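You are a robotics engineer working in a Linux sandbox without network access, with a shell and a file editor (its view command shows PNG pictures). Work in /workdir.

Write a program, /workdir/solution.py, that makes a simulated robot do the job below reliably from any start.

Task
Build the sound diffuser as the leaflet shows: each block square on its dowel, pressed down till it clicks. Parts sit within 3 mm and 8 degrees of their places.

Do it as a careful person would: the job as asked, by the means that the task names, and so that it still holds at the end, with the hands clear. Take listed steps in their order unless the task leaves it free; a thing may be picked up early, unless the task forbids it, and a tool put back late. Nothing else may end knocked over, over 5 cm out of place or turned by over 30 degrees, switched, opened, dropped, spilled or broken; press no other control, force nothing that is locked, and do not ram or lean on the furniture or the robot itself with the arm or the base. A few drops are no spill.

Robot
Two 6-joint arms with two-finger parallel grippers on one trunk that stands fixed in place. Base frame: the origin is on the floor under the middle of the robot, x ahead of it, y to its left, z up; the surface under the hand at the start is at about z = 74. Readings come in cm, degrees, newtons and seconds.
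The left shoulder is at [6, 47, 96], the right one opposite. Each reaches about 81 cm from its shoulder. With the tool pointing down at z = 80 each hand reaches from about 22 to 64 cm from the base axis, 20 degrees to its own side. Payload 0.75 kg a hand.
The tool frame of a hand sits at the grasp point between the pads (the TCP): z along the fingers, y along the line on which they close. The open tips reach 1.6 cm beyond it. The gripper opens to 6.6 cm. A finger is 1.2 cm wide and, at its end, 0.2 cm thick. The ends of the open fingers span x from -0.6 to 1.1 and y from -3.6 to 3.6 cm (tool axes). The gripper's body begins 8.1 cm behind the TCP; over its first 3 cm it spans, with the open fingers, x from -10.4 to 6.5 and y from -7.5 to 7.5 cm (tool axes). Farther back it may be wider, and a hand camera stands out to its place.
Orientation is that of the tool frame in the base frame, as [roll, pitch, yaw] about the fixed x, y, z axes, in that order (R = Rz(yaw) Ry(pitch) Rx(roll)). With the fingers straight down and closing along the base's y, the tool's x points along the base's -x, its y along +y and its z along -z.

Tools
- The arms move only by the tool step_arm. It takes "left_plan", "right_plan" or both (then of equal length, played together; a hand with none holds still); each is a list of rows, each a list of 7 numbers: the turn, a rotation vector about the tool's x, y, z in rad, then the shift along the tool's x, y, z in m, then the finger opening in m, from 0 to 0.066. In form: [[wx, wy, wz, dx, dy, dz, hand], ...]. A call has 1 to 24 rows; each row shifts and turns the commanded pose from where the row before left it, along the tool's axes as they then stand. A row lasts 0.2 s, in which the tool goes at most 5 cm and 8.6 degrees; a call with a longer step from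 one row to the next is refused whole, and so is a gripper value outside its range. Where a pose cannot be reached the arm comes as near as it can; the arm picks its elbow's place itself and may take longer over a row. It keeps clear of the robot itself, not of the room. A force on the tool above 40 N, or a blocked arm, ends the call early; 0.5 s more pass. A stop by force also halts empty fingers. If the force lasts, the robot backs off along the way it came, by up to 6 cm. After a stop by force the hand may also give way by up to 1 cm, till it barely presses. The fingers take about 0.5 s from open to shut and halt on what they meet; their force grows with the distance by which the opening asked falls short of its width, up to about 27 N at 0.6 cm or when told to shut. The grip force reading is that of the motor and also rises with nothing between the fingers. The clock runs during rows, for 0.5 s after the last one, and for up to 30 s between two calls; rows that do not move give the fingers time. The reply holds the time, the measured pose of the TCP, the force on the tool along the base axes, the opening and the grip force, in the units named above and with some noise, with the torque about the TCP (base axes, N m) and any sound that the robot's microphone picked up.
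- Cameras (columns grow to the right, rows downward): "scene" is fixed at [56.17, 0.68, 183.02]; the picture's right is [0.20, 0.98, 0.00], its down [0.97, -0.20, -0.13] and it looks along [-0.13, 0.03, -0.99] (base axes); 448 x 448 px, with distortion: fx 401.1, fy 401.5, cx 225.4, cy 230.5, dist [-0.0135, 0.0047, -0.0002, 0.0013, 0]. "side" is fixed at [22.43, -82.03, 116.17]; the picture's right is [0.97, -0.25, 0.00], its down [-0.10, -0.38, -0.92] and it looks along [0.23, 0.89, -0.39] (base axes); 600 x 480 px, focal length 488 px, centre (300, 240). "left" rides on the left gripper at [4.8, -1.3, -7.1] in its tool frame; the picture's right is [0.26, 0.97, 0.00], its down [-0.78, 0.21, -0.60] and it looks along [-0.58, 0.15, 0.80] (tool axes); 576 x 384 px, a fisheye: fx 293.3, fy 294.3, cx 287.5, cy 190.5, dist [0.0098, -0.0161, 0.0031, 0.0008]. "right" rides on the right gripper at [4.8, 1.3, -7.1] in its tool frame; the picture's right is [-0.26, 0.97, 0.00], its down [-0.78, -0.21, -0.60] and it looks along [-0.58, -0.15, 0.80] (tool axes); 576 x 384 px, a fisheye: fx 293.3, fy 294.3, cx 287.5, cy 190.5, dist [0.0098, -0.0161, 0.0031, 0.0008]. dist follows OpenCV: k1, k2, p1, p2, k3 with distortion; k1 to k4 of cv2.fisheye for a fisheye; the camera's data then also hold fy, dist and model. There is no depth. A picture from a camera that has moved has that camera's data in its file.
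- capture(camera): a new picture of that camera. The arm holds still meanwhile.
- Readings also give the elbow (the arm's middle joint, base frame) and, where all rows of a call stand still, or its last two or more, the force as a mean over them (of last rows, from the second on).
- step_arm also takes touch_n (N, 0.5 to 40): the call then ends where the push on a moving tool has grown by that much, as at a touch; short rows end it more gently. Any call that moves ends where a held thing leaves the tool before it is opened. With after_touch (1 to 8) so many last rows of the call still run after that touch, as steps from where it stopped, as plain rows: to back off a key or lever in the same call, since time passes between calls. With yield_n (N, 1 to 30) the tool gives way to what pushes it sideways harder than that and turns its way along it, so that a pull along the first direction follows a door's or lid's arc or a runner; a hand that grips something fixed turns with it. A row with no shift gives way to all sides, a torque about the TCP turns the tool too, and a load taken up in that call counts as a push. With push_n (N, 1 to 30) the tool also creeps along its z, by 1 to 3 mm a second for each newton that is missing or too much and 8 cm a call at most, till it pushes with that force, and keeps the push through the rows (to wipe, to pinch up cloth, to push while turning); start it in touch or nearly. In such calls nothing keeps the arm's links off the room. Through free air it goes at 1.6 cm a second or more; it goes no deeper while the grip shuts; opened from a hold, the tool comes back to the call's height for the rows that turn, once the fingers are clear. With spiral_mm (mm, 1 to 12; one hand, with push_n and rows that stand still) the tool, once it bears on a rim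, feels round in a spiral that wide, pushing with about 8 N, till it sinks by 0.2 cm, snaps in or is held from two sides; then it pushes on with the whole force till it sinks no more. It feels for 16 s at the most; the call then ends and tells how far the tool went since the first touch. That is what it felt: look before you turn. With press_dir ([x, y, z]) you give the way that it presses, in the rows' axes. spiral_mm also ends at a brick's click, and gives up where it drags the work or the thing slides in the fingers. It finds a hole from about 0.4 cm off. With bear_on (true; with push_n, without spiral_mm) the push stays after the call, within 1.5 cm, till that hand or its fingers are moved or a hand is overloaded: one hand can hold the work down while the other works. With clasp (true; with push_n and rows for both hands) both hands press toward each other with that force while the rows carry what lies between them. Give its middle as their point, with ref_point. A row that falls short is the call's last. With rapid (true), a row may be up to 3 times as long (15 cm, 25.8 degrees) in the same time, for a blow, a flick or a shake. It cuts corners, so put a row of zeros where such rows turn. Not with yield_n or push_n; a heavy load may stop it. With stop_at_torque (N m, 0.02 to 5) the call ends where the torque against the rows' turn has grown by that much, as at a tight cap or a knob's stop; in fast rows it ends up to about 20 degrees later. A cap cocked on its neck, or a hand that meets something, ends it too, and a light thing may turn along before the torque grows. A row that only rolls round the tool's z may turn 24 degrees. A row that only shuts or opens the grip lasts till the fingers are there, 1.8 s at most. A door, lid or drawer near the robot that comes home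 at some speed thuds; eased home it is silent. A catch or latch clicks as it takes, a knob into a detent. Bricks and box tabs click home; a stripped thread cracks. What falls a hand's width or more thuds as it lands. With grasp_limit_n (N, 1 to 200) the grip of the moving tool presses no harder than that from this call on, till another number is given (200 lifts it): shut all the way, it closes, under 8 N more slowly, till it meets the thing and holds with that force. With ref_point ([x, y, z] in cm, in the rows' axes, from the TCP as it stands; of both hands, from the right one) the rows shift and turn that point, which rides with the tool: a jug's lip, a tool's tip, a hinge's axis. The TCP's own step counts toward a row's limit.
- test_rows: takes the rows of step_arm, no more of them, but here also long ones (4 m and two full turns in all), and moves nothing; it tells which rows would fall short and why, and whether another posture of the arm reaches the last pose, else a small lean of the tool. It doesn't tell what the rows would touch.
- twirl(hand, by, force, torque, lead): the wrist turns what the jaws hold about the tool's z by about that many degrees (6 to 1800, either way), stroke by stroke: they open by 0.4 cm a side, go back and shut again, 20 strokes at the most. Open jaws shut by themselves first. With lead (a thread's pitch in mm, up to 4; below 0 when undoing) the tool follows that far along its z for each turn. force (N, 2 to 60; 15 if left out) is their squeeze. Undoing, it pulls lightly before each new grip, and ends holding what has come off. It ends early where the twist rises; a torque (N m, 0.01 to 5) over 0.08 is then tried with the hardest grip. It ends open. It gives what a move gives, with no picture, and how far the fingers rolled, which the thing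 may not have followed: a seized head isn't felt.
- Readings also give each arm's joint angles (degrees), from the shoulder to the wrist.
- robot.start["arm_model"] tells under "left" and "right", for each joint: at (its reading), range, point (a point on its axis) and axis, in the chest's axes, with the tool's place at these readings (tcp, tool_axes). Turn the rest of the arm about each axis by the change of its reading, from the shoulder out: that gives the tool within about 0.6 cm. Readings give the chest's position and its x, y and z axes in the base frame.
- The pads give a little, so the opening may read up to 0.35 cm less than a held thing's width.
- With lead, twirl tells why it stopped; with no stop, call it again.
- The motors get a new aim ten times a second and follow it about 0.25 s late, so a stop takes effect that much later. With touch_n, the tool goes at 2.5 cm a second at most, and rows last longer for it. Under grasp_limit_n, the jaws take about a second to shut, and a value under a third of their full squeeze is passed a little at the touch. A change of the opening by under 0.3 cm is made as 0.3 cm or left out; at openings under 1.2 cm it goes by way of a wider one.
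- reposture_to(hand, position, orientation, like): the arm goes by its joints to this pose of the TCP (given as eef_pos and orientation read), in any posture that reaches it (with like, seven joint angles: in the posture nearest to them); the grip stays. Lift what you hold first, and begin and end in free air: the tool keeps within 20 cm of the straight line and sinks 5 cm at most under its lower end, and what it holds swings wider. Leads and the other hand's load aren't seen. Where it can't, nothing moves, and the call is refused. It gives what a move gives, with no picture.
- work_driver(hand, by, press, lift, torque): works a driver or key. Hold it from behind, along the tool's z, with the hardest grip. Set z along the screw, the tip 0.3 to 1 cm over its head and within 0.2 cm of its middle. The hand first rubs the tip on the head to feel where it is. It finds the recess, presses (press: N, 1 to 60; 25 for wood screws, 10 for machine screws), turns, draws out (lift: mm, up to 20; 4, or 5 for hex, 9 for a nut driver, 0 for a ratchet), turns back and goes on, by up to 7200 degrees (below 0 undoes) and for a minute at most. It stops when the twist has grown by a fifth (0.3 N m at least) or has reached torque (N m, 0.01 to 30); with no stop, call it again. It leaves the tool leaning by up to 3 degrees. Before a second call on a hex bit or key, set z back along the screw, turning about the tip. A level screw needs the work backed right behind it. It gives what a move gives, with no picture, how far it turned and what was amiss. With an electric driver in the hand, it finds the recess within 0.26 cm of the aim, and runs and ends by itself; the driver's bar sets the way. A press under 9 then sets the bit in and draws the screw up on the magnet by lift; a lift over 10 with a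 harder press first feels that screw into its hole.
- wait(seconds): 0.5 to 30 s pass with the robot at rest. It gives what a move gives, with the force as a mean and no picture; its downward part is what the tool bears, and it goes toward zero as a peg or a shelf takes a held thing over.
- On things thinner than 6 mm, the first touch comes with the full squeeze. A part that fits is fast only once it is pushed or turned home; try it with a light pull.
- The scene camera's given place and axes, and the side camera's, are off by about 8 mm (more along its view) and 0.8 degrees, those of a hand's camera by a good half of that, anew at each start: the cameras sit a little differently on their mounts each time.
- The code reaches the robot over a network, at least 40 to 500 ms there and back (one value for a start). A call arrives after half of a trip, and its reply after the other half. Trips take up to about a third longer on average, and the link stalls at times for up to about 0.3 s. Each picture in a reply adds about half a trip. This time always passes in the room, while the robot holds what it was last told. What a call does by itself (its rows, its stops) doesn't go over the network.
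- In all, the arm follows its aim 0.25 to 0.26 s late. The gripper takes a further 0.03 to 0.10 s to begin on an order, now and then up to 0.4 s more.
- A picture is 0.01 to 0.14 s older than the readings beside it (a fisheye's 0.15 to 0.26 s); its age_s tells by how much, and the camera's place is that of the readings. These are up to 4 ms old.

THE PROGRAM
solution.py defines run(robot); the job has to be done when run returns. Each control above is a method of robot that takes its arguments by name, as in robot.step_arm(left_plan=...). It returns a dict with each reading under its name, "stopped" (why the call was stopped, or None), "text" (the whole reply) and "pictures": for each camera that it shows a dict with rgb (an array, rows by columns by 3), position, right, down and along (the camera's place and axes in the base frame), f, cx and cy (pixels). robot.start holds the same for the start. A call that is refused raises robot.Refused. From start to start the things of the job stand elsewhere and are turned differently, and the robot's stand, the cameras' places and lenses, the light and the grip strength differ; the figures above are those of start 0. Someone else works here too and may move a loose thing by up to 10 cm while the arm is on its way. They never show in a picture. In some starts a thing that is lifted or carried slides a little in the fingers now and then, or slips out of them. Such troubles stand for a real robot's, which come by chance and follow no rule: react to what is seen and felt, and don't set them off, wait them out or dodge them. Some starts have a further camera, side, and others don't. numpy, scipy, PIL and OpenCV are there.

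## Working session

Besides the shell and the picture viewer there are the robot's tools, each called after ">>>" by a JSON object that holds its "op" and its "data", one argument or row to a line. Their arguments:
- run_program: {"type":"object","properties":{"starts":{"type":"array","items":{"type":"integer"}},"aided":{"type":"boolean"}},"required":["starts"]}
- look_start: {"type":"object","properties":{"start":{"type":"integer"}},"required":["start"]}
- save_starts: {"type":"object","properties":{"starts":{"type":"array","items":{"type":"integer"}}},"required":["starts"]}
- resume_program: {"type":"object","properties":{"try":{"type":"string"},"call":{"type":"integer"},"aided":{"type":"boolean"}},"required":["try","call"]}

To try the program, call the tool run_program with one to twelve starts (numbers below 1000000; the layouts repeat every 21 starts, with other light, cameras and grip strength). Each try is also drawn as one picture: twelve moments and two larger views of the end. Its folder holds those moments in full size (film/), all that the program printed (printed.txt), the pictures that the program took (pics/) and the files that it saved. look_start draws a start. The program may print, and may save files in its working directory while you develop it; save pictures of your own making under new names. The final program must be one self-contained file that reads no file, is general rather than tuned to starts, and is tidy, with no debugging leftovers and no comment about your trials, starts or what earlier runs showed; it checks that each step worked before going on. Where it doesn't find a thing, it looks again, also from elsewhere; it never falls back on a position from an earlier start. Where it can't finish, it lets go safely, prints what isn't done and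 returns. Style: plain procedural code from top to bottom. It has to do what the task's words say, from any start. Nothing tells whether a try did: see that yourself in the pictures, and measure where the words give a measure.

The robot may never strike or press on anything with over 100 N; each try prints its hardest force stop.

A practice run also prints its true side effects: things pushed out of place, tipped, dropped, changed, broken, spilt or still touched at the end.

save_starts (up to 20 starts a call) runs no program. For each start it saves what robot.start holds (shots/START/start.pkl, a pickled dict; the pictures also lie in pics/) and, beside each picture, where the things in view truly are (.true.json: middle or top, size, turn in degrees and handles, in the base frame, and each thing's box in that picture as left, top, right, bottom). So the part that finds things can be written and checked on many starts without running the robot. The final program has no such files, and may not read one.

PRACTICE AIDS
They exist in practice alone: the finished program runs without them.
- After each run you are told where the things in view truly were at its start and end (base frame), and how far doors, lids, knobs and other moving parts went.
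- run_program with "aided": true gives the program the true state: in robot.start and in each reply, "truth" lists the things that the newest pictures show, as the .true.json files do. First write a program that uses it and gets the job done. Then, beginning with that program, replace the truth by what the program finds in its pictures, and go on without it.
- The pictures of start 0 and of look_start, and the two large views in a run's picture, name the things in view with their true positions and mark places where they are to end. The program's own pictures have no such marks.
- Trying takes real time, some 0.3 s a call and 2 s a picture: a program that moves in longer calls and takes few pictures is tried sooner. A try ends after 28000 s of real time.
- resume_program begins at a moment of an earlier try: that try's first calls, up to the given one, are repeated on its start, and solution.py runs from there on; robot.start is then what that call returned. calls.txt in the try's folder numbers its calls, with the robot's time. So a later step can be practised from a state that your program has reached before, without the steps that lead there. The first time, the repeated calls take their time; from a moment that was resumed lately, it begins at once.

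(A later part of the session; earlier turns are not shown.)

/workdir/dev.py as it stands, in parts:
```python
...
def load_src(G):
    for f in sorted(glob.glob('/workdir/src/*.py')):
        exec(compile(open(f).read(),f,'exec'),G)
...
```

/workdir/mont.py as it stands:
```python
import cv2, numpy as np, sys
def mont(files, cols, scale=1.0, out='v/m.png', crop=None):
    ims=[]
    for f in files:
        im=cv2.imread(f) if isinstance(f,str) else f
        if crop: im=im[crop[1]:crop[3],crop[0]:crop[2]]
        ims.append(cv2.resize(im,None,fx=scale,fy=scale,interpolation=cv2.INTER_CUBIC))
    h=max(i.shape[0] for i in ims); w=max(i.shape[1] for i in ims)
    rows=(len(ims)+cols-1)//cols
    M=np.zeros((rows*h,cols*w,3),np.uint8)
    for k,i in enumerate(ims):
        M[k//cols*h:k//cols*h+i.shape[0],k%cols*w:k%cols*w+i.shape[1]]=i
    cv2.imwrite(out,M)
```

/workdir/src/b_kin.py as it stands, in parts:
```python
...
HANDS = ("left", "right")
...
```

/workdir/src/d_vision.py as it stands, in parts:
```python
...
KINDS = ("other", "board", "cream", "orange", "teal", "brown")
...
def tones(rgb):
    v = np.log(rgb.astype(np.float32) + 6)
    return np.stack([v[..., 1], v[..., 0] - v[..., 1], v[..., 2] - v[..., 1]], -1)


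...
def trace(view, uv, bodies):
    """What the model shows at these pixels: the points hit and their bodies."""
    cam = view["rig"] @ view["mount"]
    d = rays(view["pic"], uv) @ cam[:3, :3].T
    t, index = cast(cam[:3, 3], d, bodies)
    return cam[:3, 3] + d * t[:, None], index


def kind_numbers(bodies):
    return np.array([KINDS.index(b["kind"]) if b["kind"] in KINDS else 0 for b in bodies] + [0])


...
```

View /workdir/v/a.png

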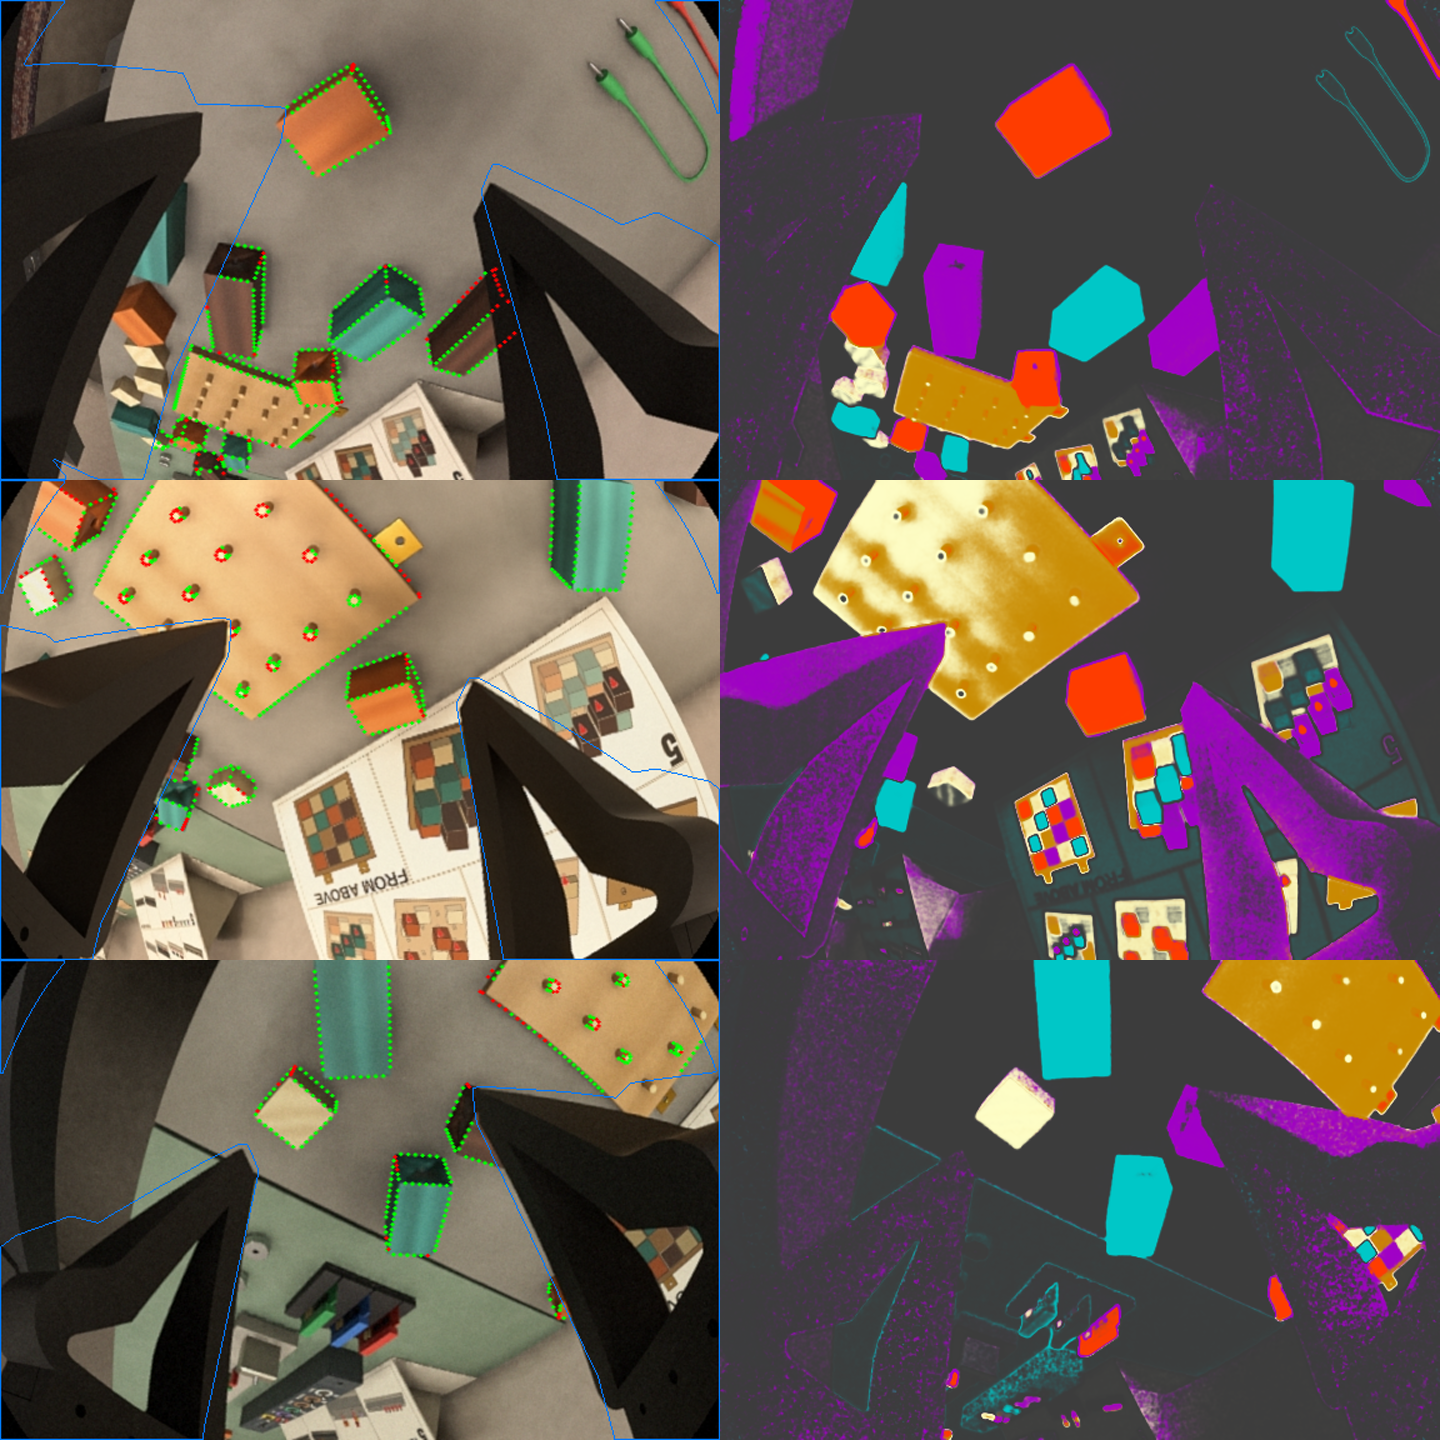

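```bash
cd /workdir; cat > t8.py <<'EOF'
from dev import *
load_src(globals())
D=pickle.load(open('fitted.pkl','rb'));S=[]
rng=np.random.default_rng(0)
for n,d in enumerate(D):
    if d['sup']<.74 or (d['f'].endswith('34') and d['cam']=='left'): continue
    pic=d['pic'];h,w=pic['rgb'].shape[:2];v=dict(pic=pic,rig=d['rig'],mount=d['mount'],mask=d['mask'])
    uv=np.stack(np.meshgrid(np.arange(0,w,2),np.arange(0,h,2)),-1).reshape(-1,2).astype(float)
    P,ix=trace(v,uv,d['bodies']);k=kind_numbers(d['bodies'])[ix].reshape(h//2,w//2).astype(np.uint8)
    ker=np.ones((3,3),np.uint8);pure=(cv2.erode(k,ker)==cv2.dilate(k,ker))&(cv2.dilate(d['mask'],np.ones((15,15),np.uint8))[::2,::2]==0)
    tab=((P[:,0]>28)&(P[:,0]<56)&(P[:,1]>-20)&(P[:,1]<45)).reshape(k.shape)
    rgb=cv2.GaussianBlur(pic['rgb'].astype(np.float32),(0,0),.7)[::2,::2];g=np.exp(np.array([d['grey'][0]+d['grey'][1],d['grey'][0],d['grey'][0]+d['grey'][2]]))-6
    for kk in range(6):
        m=pure&(k==kk)&(tab if kk==0 else True);c=rgb[m]
        if len(c)==0: continue
        c=c[rng.integers(len(c),size=min(len(c),150))];S.append(np.c_[c,np.tile(np.r_[g,kk,d['cam']=='scene'],(len(c),1))])
S=np.concatenate(S);np.save('colours.npy',S)
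def curve(v,c): 
    u=(v+4)/259;return np.log(u)-c*np.log(1.03-u)
im=np.full((1000,1500,3),255,np.uint8);KC2=[(90,90,90),(0,160,220),(0,200,0),(0,0,255),(200,150,0),(200,0,160)]
for col,c in enumerate((0,.35,.7)):
    t=curve(S[:,:3],c)-curve(S[:,3:6],c);L=t[:,1];a=t[:,0]-L;b=t[:,2]-L
    print(c,[ (np.std(a[S[:,6]==k]).round(3),np.std(b[S[:,6]==k]).round(3)) for k in range(6)])
    for i in rng.permutation(len(S))[:30000]:
        cv2.circle(im,(int(col*500+300+L[i]*110),int(300-a[i]*330)),1,KC2[int(S[i,6])],-1)
        cv2.circle(im,(int(col*500+300+L[i]*110),int(600-b[i]*450)),1,KC2[int(S[i,6])],-1)
cv2.imwrite('v/a.png',im);print(np.percentile(S[:,3:6],[0,50,100],axis=0))
EOF
python3 t8.py
```

```text
0 [(np.float32(0.012), np.float32(0.041)), (np.float32(0.041), np.float32(0.061)), (np.float32(0.063), np.float32(0.062)), (np.float32(0.082), np.float32(0.125)), (np.float32(0.091), np.float32(0.026)), (np.float32(0.052), np.float32(0.054))]
0.35 [(np.float32(0.024), np.float32(0.056)), (np.float32(0.126), np.float32(0.067)), (np.float32(0.153), np.float32(0.133)), (np.float32(0.19), np.float32(0.111)), (np.float32(0.125), np.float32(0.022)), (np.float32(0.054), np.float32(0.051))]
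0.7 [(np.float32(0.041), np.float32(0.076)), (np.float32(0.266), np.float32(0.108)), (np.float32(0.302), np.float32(0.293)), (np.float32(0.427), np.float32(0.116)), (np.float32(0.18), np.float32(0.033)), (np.float32(0.067), np.float32(0.052))]
[[104.23  97.    86.38]
 [150.08 137.   120.22]
 [202.   189.   166.58]]
```

View /workdir/v/a.png

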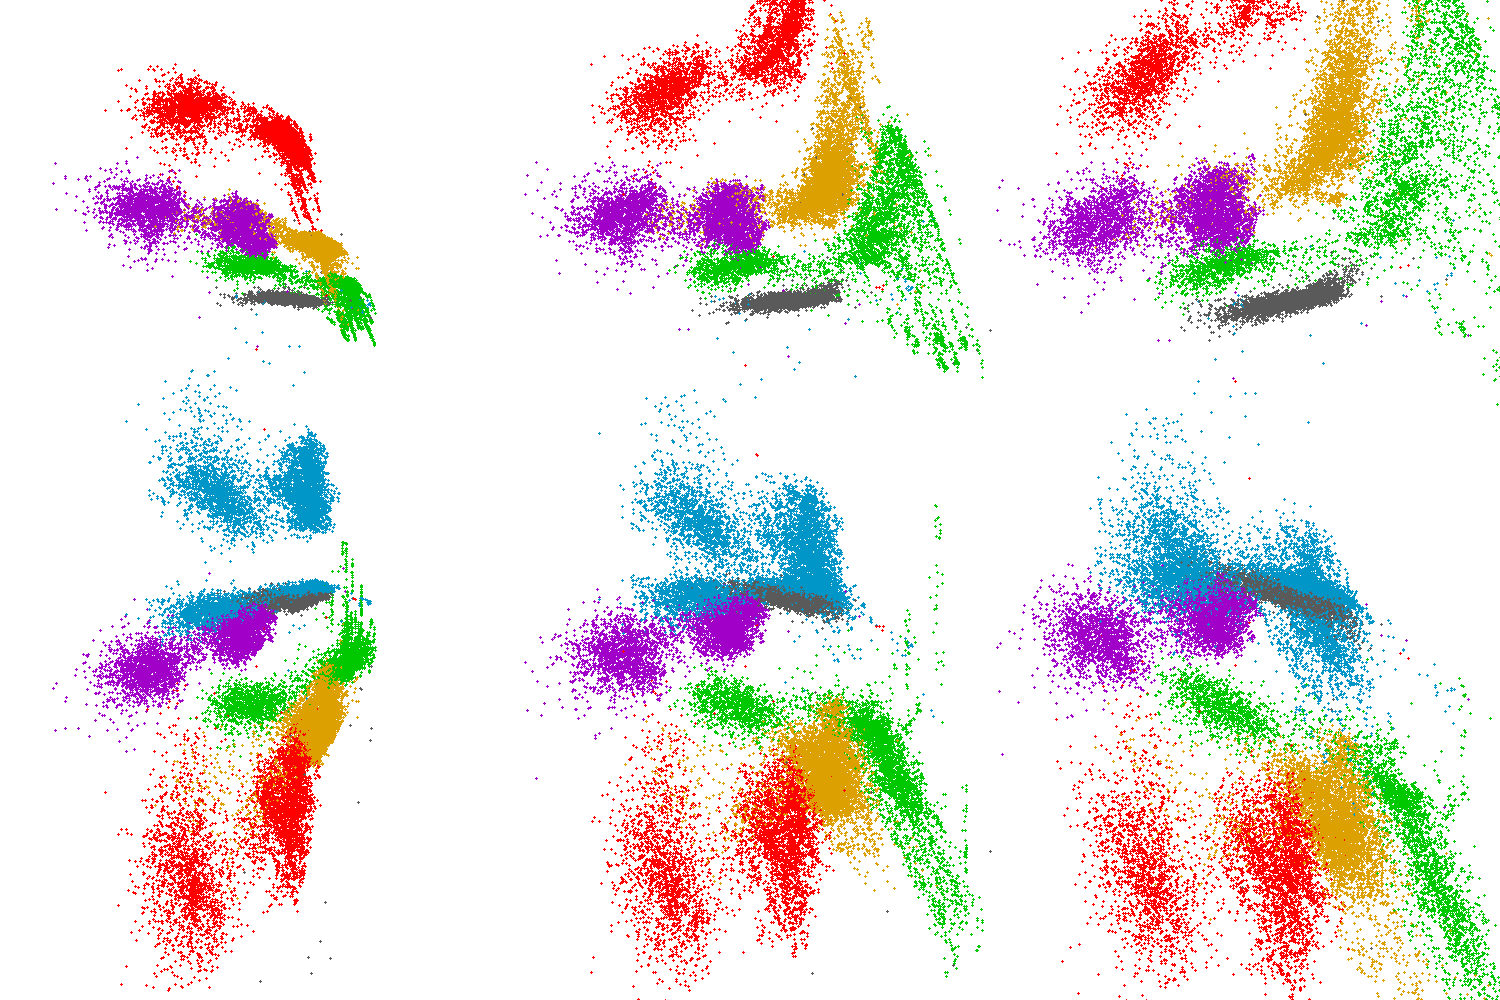

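```bash
cd /workdir; cat > t9.py <<'EOF'
from dev import *
load_src(globals())
S=np.load('colours.npy');t=tones(S[:,:3])-tones(S[:,3:6]);t[:,2]-=.08*t[:,0];ok=S[:,0]<247
for k,cut in enumerate((-9,-.3,.1,-.5,-.35,-.9)):
    for m in (t[:,0]>cut,t[:,0]<=cut):
        x=t[(S[:,6]==k)&m&ok]
        if len(x): print(KINDS[k],len(x),np.median(x,0),np.diff(np.percentile(x,[7,93],axis=0),axis=0)[0]/3*100,'clipped',((S[:,6]==k)&m&~ok).sum())
D=pickle.load(open('fitted.pkl','rb'));ims=[]
for st in (21,31,34,41):
  for h in HANDS:
    P=[d['pic'] for d in D if d['f'].endswith(str(st)) and d['cam']==h]
    ims.append(np.max([p['rgb'][...,::-1] for p in P],0)[40:300,60:520])
mont(ims,4,.8,'v/a.png')
EOF
python3 t9.py
```

```text
other 11240 [-0.01  0.    0.  ] [12.34  0.68  1.06] clipped 10
board 9537 [ 0.17  0.17 -0.28] [10.92  1.96  4.56] clipped 1236
board 477 [-0.56  0.25 -0.36] [23.26  3.    7.08] clipped 0
cream 3813 [ 0.42  0.04 -0.18] [8.39 2.9  2.23] clipped 3469
cream 2721 [-0.42  0.1  -0.19] [21.11  2.18  2.71] clipped 0
orange 5460 [-0.11  0.48 -0.42] [12.48  3.89  8.09] clipped 1116
orange 4056 [-0.97  0.56 -0.49] [19.53  4.36 10.62] clipped 0
teal 6782 [ 0.06 -0.57  0.02] [12.56  7.03  0.87] clipped 6
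teal 3843 [-0.73 -0.56  0.04] [20.47  7.98  2.  ] clipped 0
brown 6127 [-0.5   0.22 -0.02] [13.21  4.03  2.74] clipped 2
brown 4140 [-1.33  0.26 -0.03] [18.82  4.28  3.57] clipped 0
```

View /workdir/v/a.png

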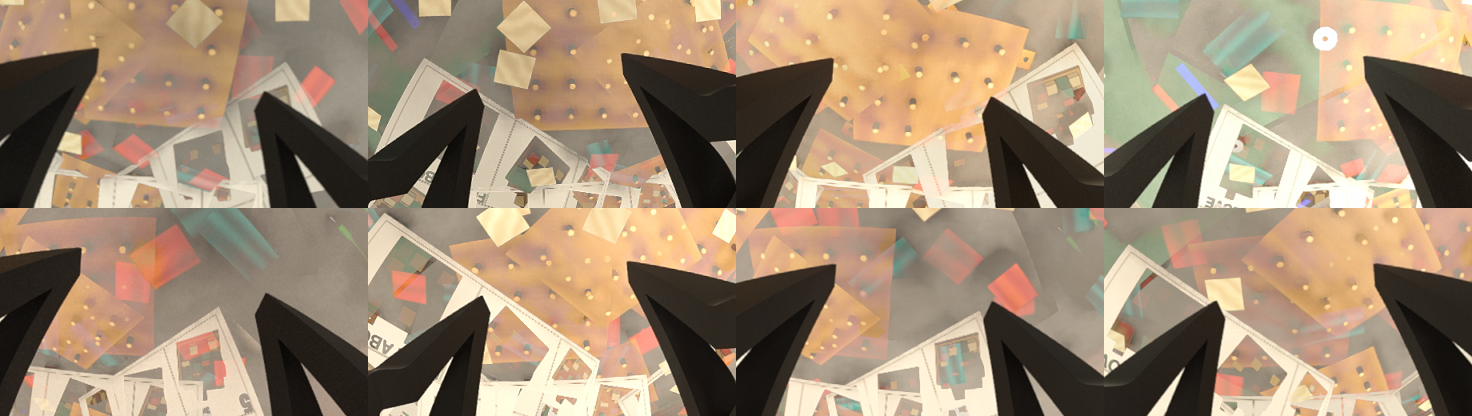

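```bash
cd /workdir; ls -la . src; wc -l src/*.py
```

```text
.:
total 139460
drwxr-xr-x  8 agent agent     4096 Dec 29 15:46 .
drwxr-xr-x 22 root  root      4096 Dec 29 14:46 ..
-rw-r--r--  1 agent agent 69341386 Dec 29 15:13 armerr.pkl
-rw-r--r--  1 agent agent      431 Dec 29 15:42 build.py
-rw-r--r--  1 agent agent  2049248 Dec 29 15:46 colours.npy
-rw-r--r--  1 agent agent      366 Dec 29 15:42 dbg.py
-rw-r--r--  1 agent agent     2238 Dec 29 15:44 dev.py
-rw-r--r--  1 agent agent     2141 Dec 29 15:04 e2.py
-rw-r--r--  1 agent agent     2763 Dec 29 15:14 e3.py
-rw-r--r--  1 agent agent     3519 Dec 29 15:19 e4.py
-rw-r--r--  1 agent agent     3526 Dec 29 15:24 e5.py
-rw-r--r--  1 agent agent     2915 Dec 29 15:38 e6.py
-rw-r--r--  1 agent agent      843 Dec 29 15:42 e7.py
-rw-r--r--  1 agent agent     2656 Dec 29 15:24 eaid.py
-rw-r--r--  1 agent agent     1992 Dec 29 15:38 ebase.py
-rw-r--r--  1 agent agent 71241972 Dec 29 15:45 fitted.pkl
-rw-r--r--  1 agent agent      587 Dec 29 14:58 mont.py
drwxr-xr-x  2 agent agent     4096 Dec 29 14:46 pics
drwxr-xr-x 21 agent agent     4096 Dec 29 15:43 runs
drwxr-xr-x 22 agent agent     4096 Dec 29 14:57 shots
-rw-r--r--  1 agent agent    34873 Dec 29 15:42 solution.py
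drwxr-xr-x  2 agent agent     4096 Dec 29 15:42 src
drwxr-xr-x  3 agent agent     4096 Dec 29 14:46 start0
-rw-r--r--  1 agent agent      944 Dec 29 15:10 t1.py
-rw-r--r--  1 agent agent     1971 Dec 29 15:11 t2.py
-rw-r--r--  1 agent agent     1001 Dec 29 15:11 t3.py
-rw-r--r--  1 agent agent     1330 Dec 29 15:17 t4.py
-rw-r--r--  1 agent agent      405 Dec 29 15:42 t5.py
-rw-r--r--  1 agent agent     1288 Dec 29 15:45 t6.py
-rw-r--r--  1 agent agent      379 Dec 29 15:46 t7.py
-rw-r--r--  1 agent agent     1856 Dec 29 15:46 t8.py
-rw-r--r--  1 agent agent      656 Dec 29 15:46 t9.py
drwxr-xr-x  2 agent agent     4096 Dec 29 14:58 v

src:
total 48
drwxr-xr-x 2 agent agent  4096 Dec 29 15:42 .
drwxr-xr-x 8 agent agent  4096 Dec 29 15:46 ..
-rw-r--r-- 1 agent agent  2640 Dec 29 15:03 a_geom.py
-rw-r--r-- 1 agent agent  5040 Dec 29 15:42 b_kin.py
-rw-r--r-- 1 agent agent  2552 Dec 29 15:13 c_model.py
-rw-r--r-- 1 agent agent 16354 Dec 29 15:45 d_vision.py
-rw-r--r-- 1 agent agent  6422 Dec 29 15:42 e_motion.py
   95 src/a_geom.py
  126 src/b_kin.py
   57 src/c_model.py
  317 src/d_vision.py
  138 src/e_motion.py
  733 total
```

```bash
cd /workdir; cat src/a_geom.py src/b_kin.py src/c_model.py
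```

```text
import numpy as np
import cv2
from scipy.spatial.transform import Rotation

# ---------------------------------------------------------------- geometry (cm, radians)

EX, EY, EZ = np.eye(3)
RAD = np.pi / 180


def rot(w):
    return cv2.Rodrigues(np.asarray(w, float))[0]


def rotvec(R):
    return Rotation.from_matrix(R).as_rotvec()


def frame(R=None, p=(0, 0, 0)):
    T = np.eye(4)
    if R is not None:
        T[:3, :3] = R
    T[:3, 3] = p
    return T


def inv(T):
    return frame(T[:3, :3].T, -T[:3, :3].T @ T[:3, 3])


def apply(T, P):
    return np.asarray(P) @ T[:3, :3].T + T[:3, 3]


def shifted(T, d):
    return frame(T[:3, :3], T[:3, 3] + d)


def nudged(T, d):
    """T shifted by d[:3] and turned by d[3:] about its own origin, both along the outer axes."""
    return frame(rot(d[3:]) @ T[:3, :3], T[:3, 3] + d[:3])


def gap(A, B):
    """The nudge that takes A to B."""
    return np.r_[B[:3, 3] - A[:3, 3], rotvec(B[:3, :3] @ A[:3, :3].T)]


def unit(v):
    return v / (np.linalg.norm(v, axis=-1, keepdims=True) + 1e-12)


def wrap(a, period=2 * np.pi):
    return (a + period / 2) % period - period / 2


def camera_pose(pic):
    R = np.array([pic["right"], pic["down"], pic["along"]], float).T
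    u, _, v = np.linalg.svd(R)
    return frame(u @ v, pic["position"])


def project(pic, P):
    """Pixels of points that are given in the camera's frame."""
    x, y, z = P[..., 0], P[..., 1], P[..., 2]
    k = pic.get("dist", np.zeros(5))
    if pic.get("model") == "fisheye":
        r = np.hypot(x, y) + 1e-12
        t = np.arctan2(r, z)
        t2 = np.minimum(t * t, 2.5)
        s = t * (1 + t2 * (k[0] + t2 * (k[1] + t2 * (k[2] + t2 * k[3])))) / r
        u, v = x * s, y * s
    else:
        z = np.maximum(z, 1e-3)
        x, y = x / z, y / z
        r2 = np.minimum(x * x + y * y, 2.0)
        s = 1 + r2 * (k[0] + r2 * (k[1] + r2 * k[4]))
        u = x * s + 2 * k[2] * x * y + k[3] * (r2 + 2 * x * x)
        v = y * s + 2 * k[3] * x * y + k[2] * (r2 + 2 * y * y)
    return np.stack([pic["f"] * u + pic["cx"], pic.get("fy", pic["f"]) * v + pic["cy"]], -1)


def rays(pic, uv):
    """Unit rays in the camera's frame through these pixels."""
    c = np.array([pic["cx"], pic["cy"]])
    f = np.array([pic["f"], pic.get("fy", pic["f"])])
    m = (uv - c) / f
    for _ in range(5):
        if pic.get("model") == "fisheye":
            t = np.linalg.norm(m, axis=-1, keepdims=True) + 1e-12
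            d = np.concatenate([m / t * np.sin(t), np.cos(t)], -1)
        else:
            d = unit(np.concatenate([m, np.ones_like(m[..., :1])], -1))
        m = m + (uv - project(pic, d)) / f
    return d


# ---------------------------------------------------------------- arm kinematics

HANDS = ("left", "right")


def rz(a):
    c, s, o = np.cos(a), np.sin(a), np.zeros_like(a)
    return np.stack([c, -s, o, s, c, o, o, o, o + 1], -1).reshape(np.shape(a) + (3, 3))


def ry(a):
    c, s, o = np.cos(a), np.sin(a), np.zeros_like(a)
    return np.stack([c, o, s, o, o + 1, o, -s, o, c], -1).reshape(np.shape(a) + (3, 3))


def frames(R, p):
    T = np.zeros(np.broadcast_shapes(np.shape(R)[:-2], np.shape(p)[:-1]) + (4, 4))
    T[..., :3, :3], T[..., :3, 3], T[..., 3, 3] = R, p, 1
    return T


def learn_arm(start, hand):
    m = start["arm_model"][hand]
    p = np.array(m["point"], float)
    upper = p[3] - p[1]
    moving = [0, 1, 3, 4, 5, 6]
    return {
        "name": hand,
        "sign": np.sign(m["axis"][0][2]),
        "shoulder": p[1] + start["chest position"],
        "upper": np.linalg.norm(upper),
        "crook": np.arctan2(np.hypot(*upper[:2]), upper[2]) - m["at"][1] * RAD,
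        "fore": np.linalg.norm(p[5] - p[3]),
        "hand": np.linalg.norm(np.array(m["tcp"]) - p[5]),
        "range": np.array(m["range"], float)[moving] * RAD,
    }


def links(arm, q):
    """Elbow, wrist and tool frame for joint angles q (any number of sets)."""
    q = np.asarray(q, float)
    s = arm["sign"]
    base = rz(s * q[..., 0])
    elbow = arm["shoulder"] + arm["upper"] * (base @ ry(q[..., 1] + arm["crook"]))[..., 2]
    fore = base @ ry(q[..., 1] + q[..., 2])
    wrist = elbow + arm["fore"] * fore[..., 2]
    R = fore @ rz(s * q[..., 3]) @ ry(q[..., 4]) @ rz(s * q[..., 5])
    return elbow, wrist, frames(R, wrist + arm["hand"] * R[..., 2])


def forward(arm, q):
    return links(arm, q)[2]


def inverse(arm, T):
    """Joint angles for tool frames T (elbow up, wrist bent down); the arm is straight where T is too far."""
    s, a, b = arm["sign"], arm["upper"], arm["fore"]
    w = T[..., :3, 3] - arm["hand"] * T[..., :3, 2] - arm["shoulder"]
    d = np.linalg.norm(w, axis=-1)
    dd = np.clip(d, 5, a + b - 0.01)
    aim = np.arctan2(np.hypot(w[..., 0], w[..., 1]), w[..., 2])
    up = aim - np.arccos((a * a + dd * dd - b * b) / (2 * a * dd))
    fore = aim + np.arccos((b * b + dd * dd - a * a) / (2 * b * dd))
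    swing = np.arctan2(w[..., 1], w[..., 0])
    M = np.swapaxes(rz(swing) @ ry(fore), -1, -2) @ T[..., :3, :3]
    q = np.stack([s * swing, up - arm["crook"], fore - up + arm["crook"],
                  s * np.arctan2(M[..., 1, 2], M[..., 0, 2]),
                  np.arccos(np.clip(M[..., 2, 2], -1, 1)),
                  s * np.arctan2(M[..., 2, 1], -M[..., 2, 0])], -1)
    return q


def read_pose(reply, hand):
    R = Rotation.from_euler("xyz", reply[hand + "_orientation"], degrees=True).as_matrix()
    return frame(R, reply[hand + "_eef_pos"])


def pointing(p, heading=0.0, tilt=0.0, roll=0.0):
    """Tool frame at p whose fingers lean from straight down toward the heading; the camera trails them."""
    return frames(rz(np.asarray(heading, float)) @ ry(np.pi - np.asarray(tilt, float))
                  @ rz(np.asarray(roll, float)), p)


def jacobian(arm, q):
    T = forward(arm, q)
    return np.array([gap(T, U) for U in forward(arm, q + 1e-5 * np.eye(6))]).T / 1e-5


# The readings miss the true pose by: joint offsets, sag, play, a shift of the arm's base and one of the tool.
FLAWS = np.r_[np.full(6, 2.5), 1, 0.3, 0.4, 2, 2, 2, np.full(6, 0.2)] * RAD
FLAWS = np.r_[FLAWS, 0.3, 0.3, 0.6, np.full(3, 0.3 * RAD), np.full(3, 0.15), np.full(3, 0.5 * RAD)]


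def joint_error(arm, q, flaws):
    elbow, wrist, T = links(arm, q + 1e-5 * np.r_[np.zeros((1, 6)), np.eye(6)])
    energy = 0.08 * elbow[:, 2] + 0.07 * wrist[:, 2] + 0.08 * (T[:, 2, 3] - 10 * T[:, 2, 2] - T[:, 2, 0])
    return flaws[:6] + flaws[6:12] * (energy[1:] - energy[0]) / 1e-5 + flaws[12:18] * arm["sense"]


def mounts(arm, flaws):
    base = nudged(frame(None, arm["shoulder"]), flaws[18:24]) @ frame(None, -arm["shoulder"])
    return base, nudged(np.eye(4), flaws[24:30])


def true_pose(arm, q=None, flaws=None):
    """Where the tool truly is at these readings of the joints."""
    q, flaws = arm["q"] if q is None else q, arm["flaws"] if flaws is None else flaws
    base, tool = mounts(arm, flaws)
    return base @ forward(arm, q + joint_error(arm, q, flaws)) @ tool


def joints_for(arm, T, near=None):
    """The readings at which the tool truly is at T; for many T, the error is taken near one posture."""
    base, tool = mounts(arm, arm["flaws"])
    q = inverse(arm, inv(base) @ T @ inv(tool))
    return q - joint_error(arm, q - arm["flaws"][:6] if near is None else near, arm["flaws"])


def room(arm, q):
    """How far (degrees) a posture is from the joints' ends, a straight elbow and a straight wrist."""
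    ends = np.minimum(q - arm["range"][:, 0], arm["range"][:, 1] - q).min(-1) - 2 * RAD
    elbow = q[..., 2] + min(0, arm["flaws"][2]) - arm["crook"] - 14 * RAD
    wrist = q[..., 4] + min(0, arm["flaws"][4]) - 14 * RAD
    return np.minimum(ends, np.minimum(elbow, wrist)) / RAD


# ---------------------------------------------------------------- the things of the job

SIDE = 4.0
LENGTH = {"cream": 2.5, "orange": 5.0, "teal": 7.5, "brown": 10.0}
BOARD_SIDE, BOARD_THICK, PITCH = 19.0, 1.2, 4.2
DOWEL_RADIUS, DOWEL_HEIGHT = 0.38, 1.3
TABLE = 74.0

# The leaflet's view from above, hangers at the top; its steps go from the lowest blocks to the tallest.
PLAN = (("teal", "cream", "brown", "orange"),
        ("orange", "brown", None, "teal"),
        ("brown", "orange", "teal", "cream"),
        ("cream", "teal", "cream", "orange"))
CELLS = [(r, c) for r in range(4) for c in range(4) if PLAN[r][c]]

# One finger as two convex pieces: tool x, distance outward from its pad, tool z.
FINGER = (np.array([[0.85, 0, 1.6], [-0.05, 0, 1.6], [0.85, 0.25, 1.6], [2.1, 0.55, -3.3], [2.1, 2.4, -3.3],
                    [-1.5, 0.5, -5.3], [-1.5, 2.5, -5.3], [2.1, 2.6, -5.3]]),
          np.array([[2.1, 0.55, -3.3], [2.1, 2.6, -3.3], [3.0, 0.65, -4.0], [3.0, 2.7, -4.0], [3.2, 0.7, -4.9],
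                    [3.2, 2.8, -4.9], [2.4, 0.7, -7.0], [2.4, 3.5, -7.0], [-1.5, 0.5, -5.3], [-1.7, 0.5, -7.5],
                    [-1.7, 3.5, -7.5]]))
TIP = np.array([0.85, 0.05, 1.6])


def make_block(kind, T):
    """A block's frame sits at its middle, with z from its hole to its top."""
    return {"kind": kind, "T": T, "half": np.array([SIDE, SIDE, LENGTH[kind]]) / 2}


def make_board(T):
    """The board's frame sits at the middle of its plate, with x toward the hangers."""
    return {"kind": "board", "T": T, "half": np.array([BOARD_SIDE, BOARD_SIDE, BOARD_THICK]) / 2}


def dowel_foot(cell):
    return np.array([(1.5 - cell[0]) * PITCH, (1.5 - cell[1]) * PITCH, BOARD_THICK / 2])


def on_finger(points, side, opening):
    return (points + [0, opening / 2, 0]) * [1, side, 1]


def cast(origin, dirs, bodies):
    """Distance along each ray to the first body or the table, and that body's index (-1: none)."""
    with np.errstate(divide="ignore", invalid="ignore"):
        best = np.where(dirs[:, 2] < -1e-3, (TABLE - origin[2]) / dirs[:, 2], 1e4) + 0.3
        index = np.full(len(dirs), -1)
        for i, b in enumerate(bodies):
            R = b["T"][:3, :3]
            o, d = (origin - b["T"][:3, 3]) @ R, dirs @ R
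            t1, t2 = (-b["half"] - o) / d, (b["half"] - o) / d
            near, far = np.minimum(t1, t2).max(1), np.maximum(t1, t2).min(1)
            hit = (near < far) & (near > 0) & (near < best)
            best[hit], index[hit] = near[hit], i
    return np.where(index < 0, best - 0.3, best), index
```

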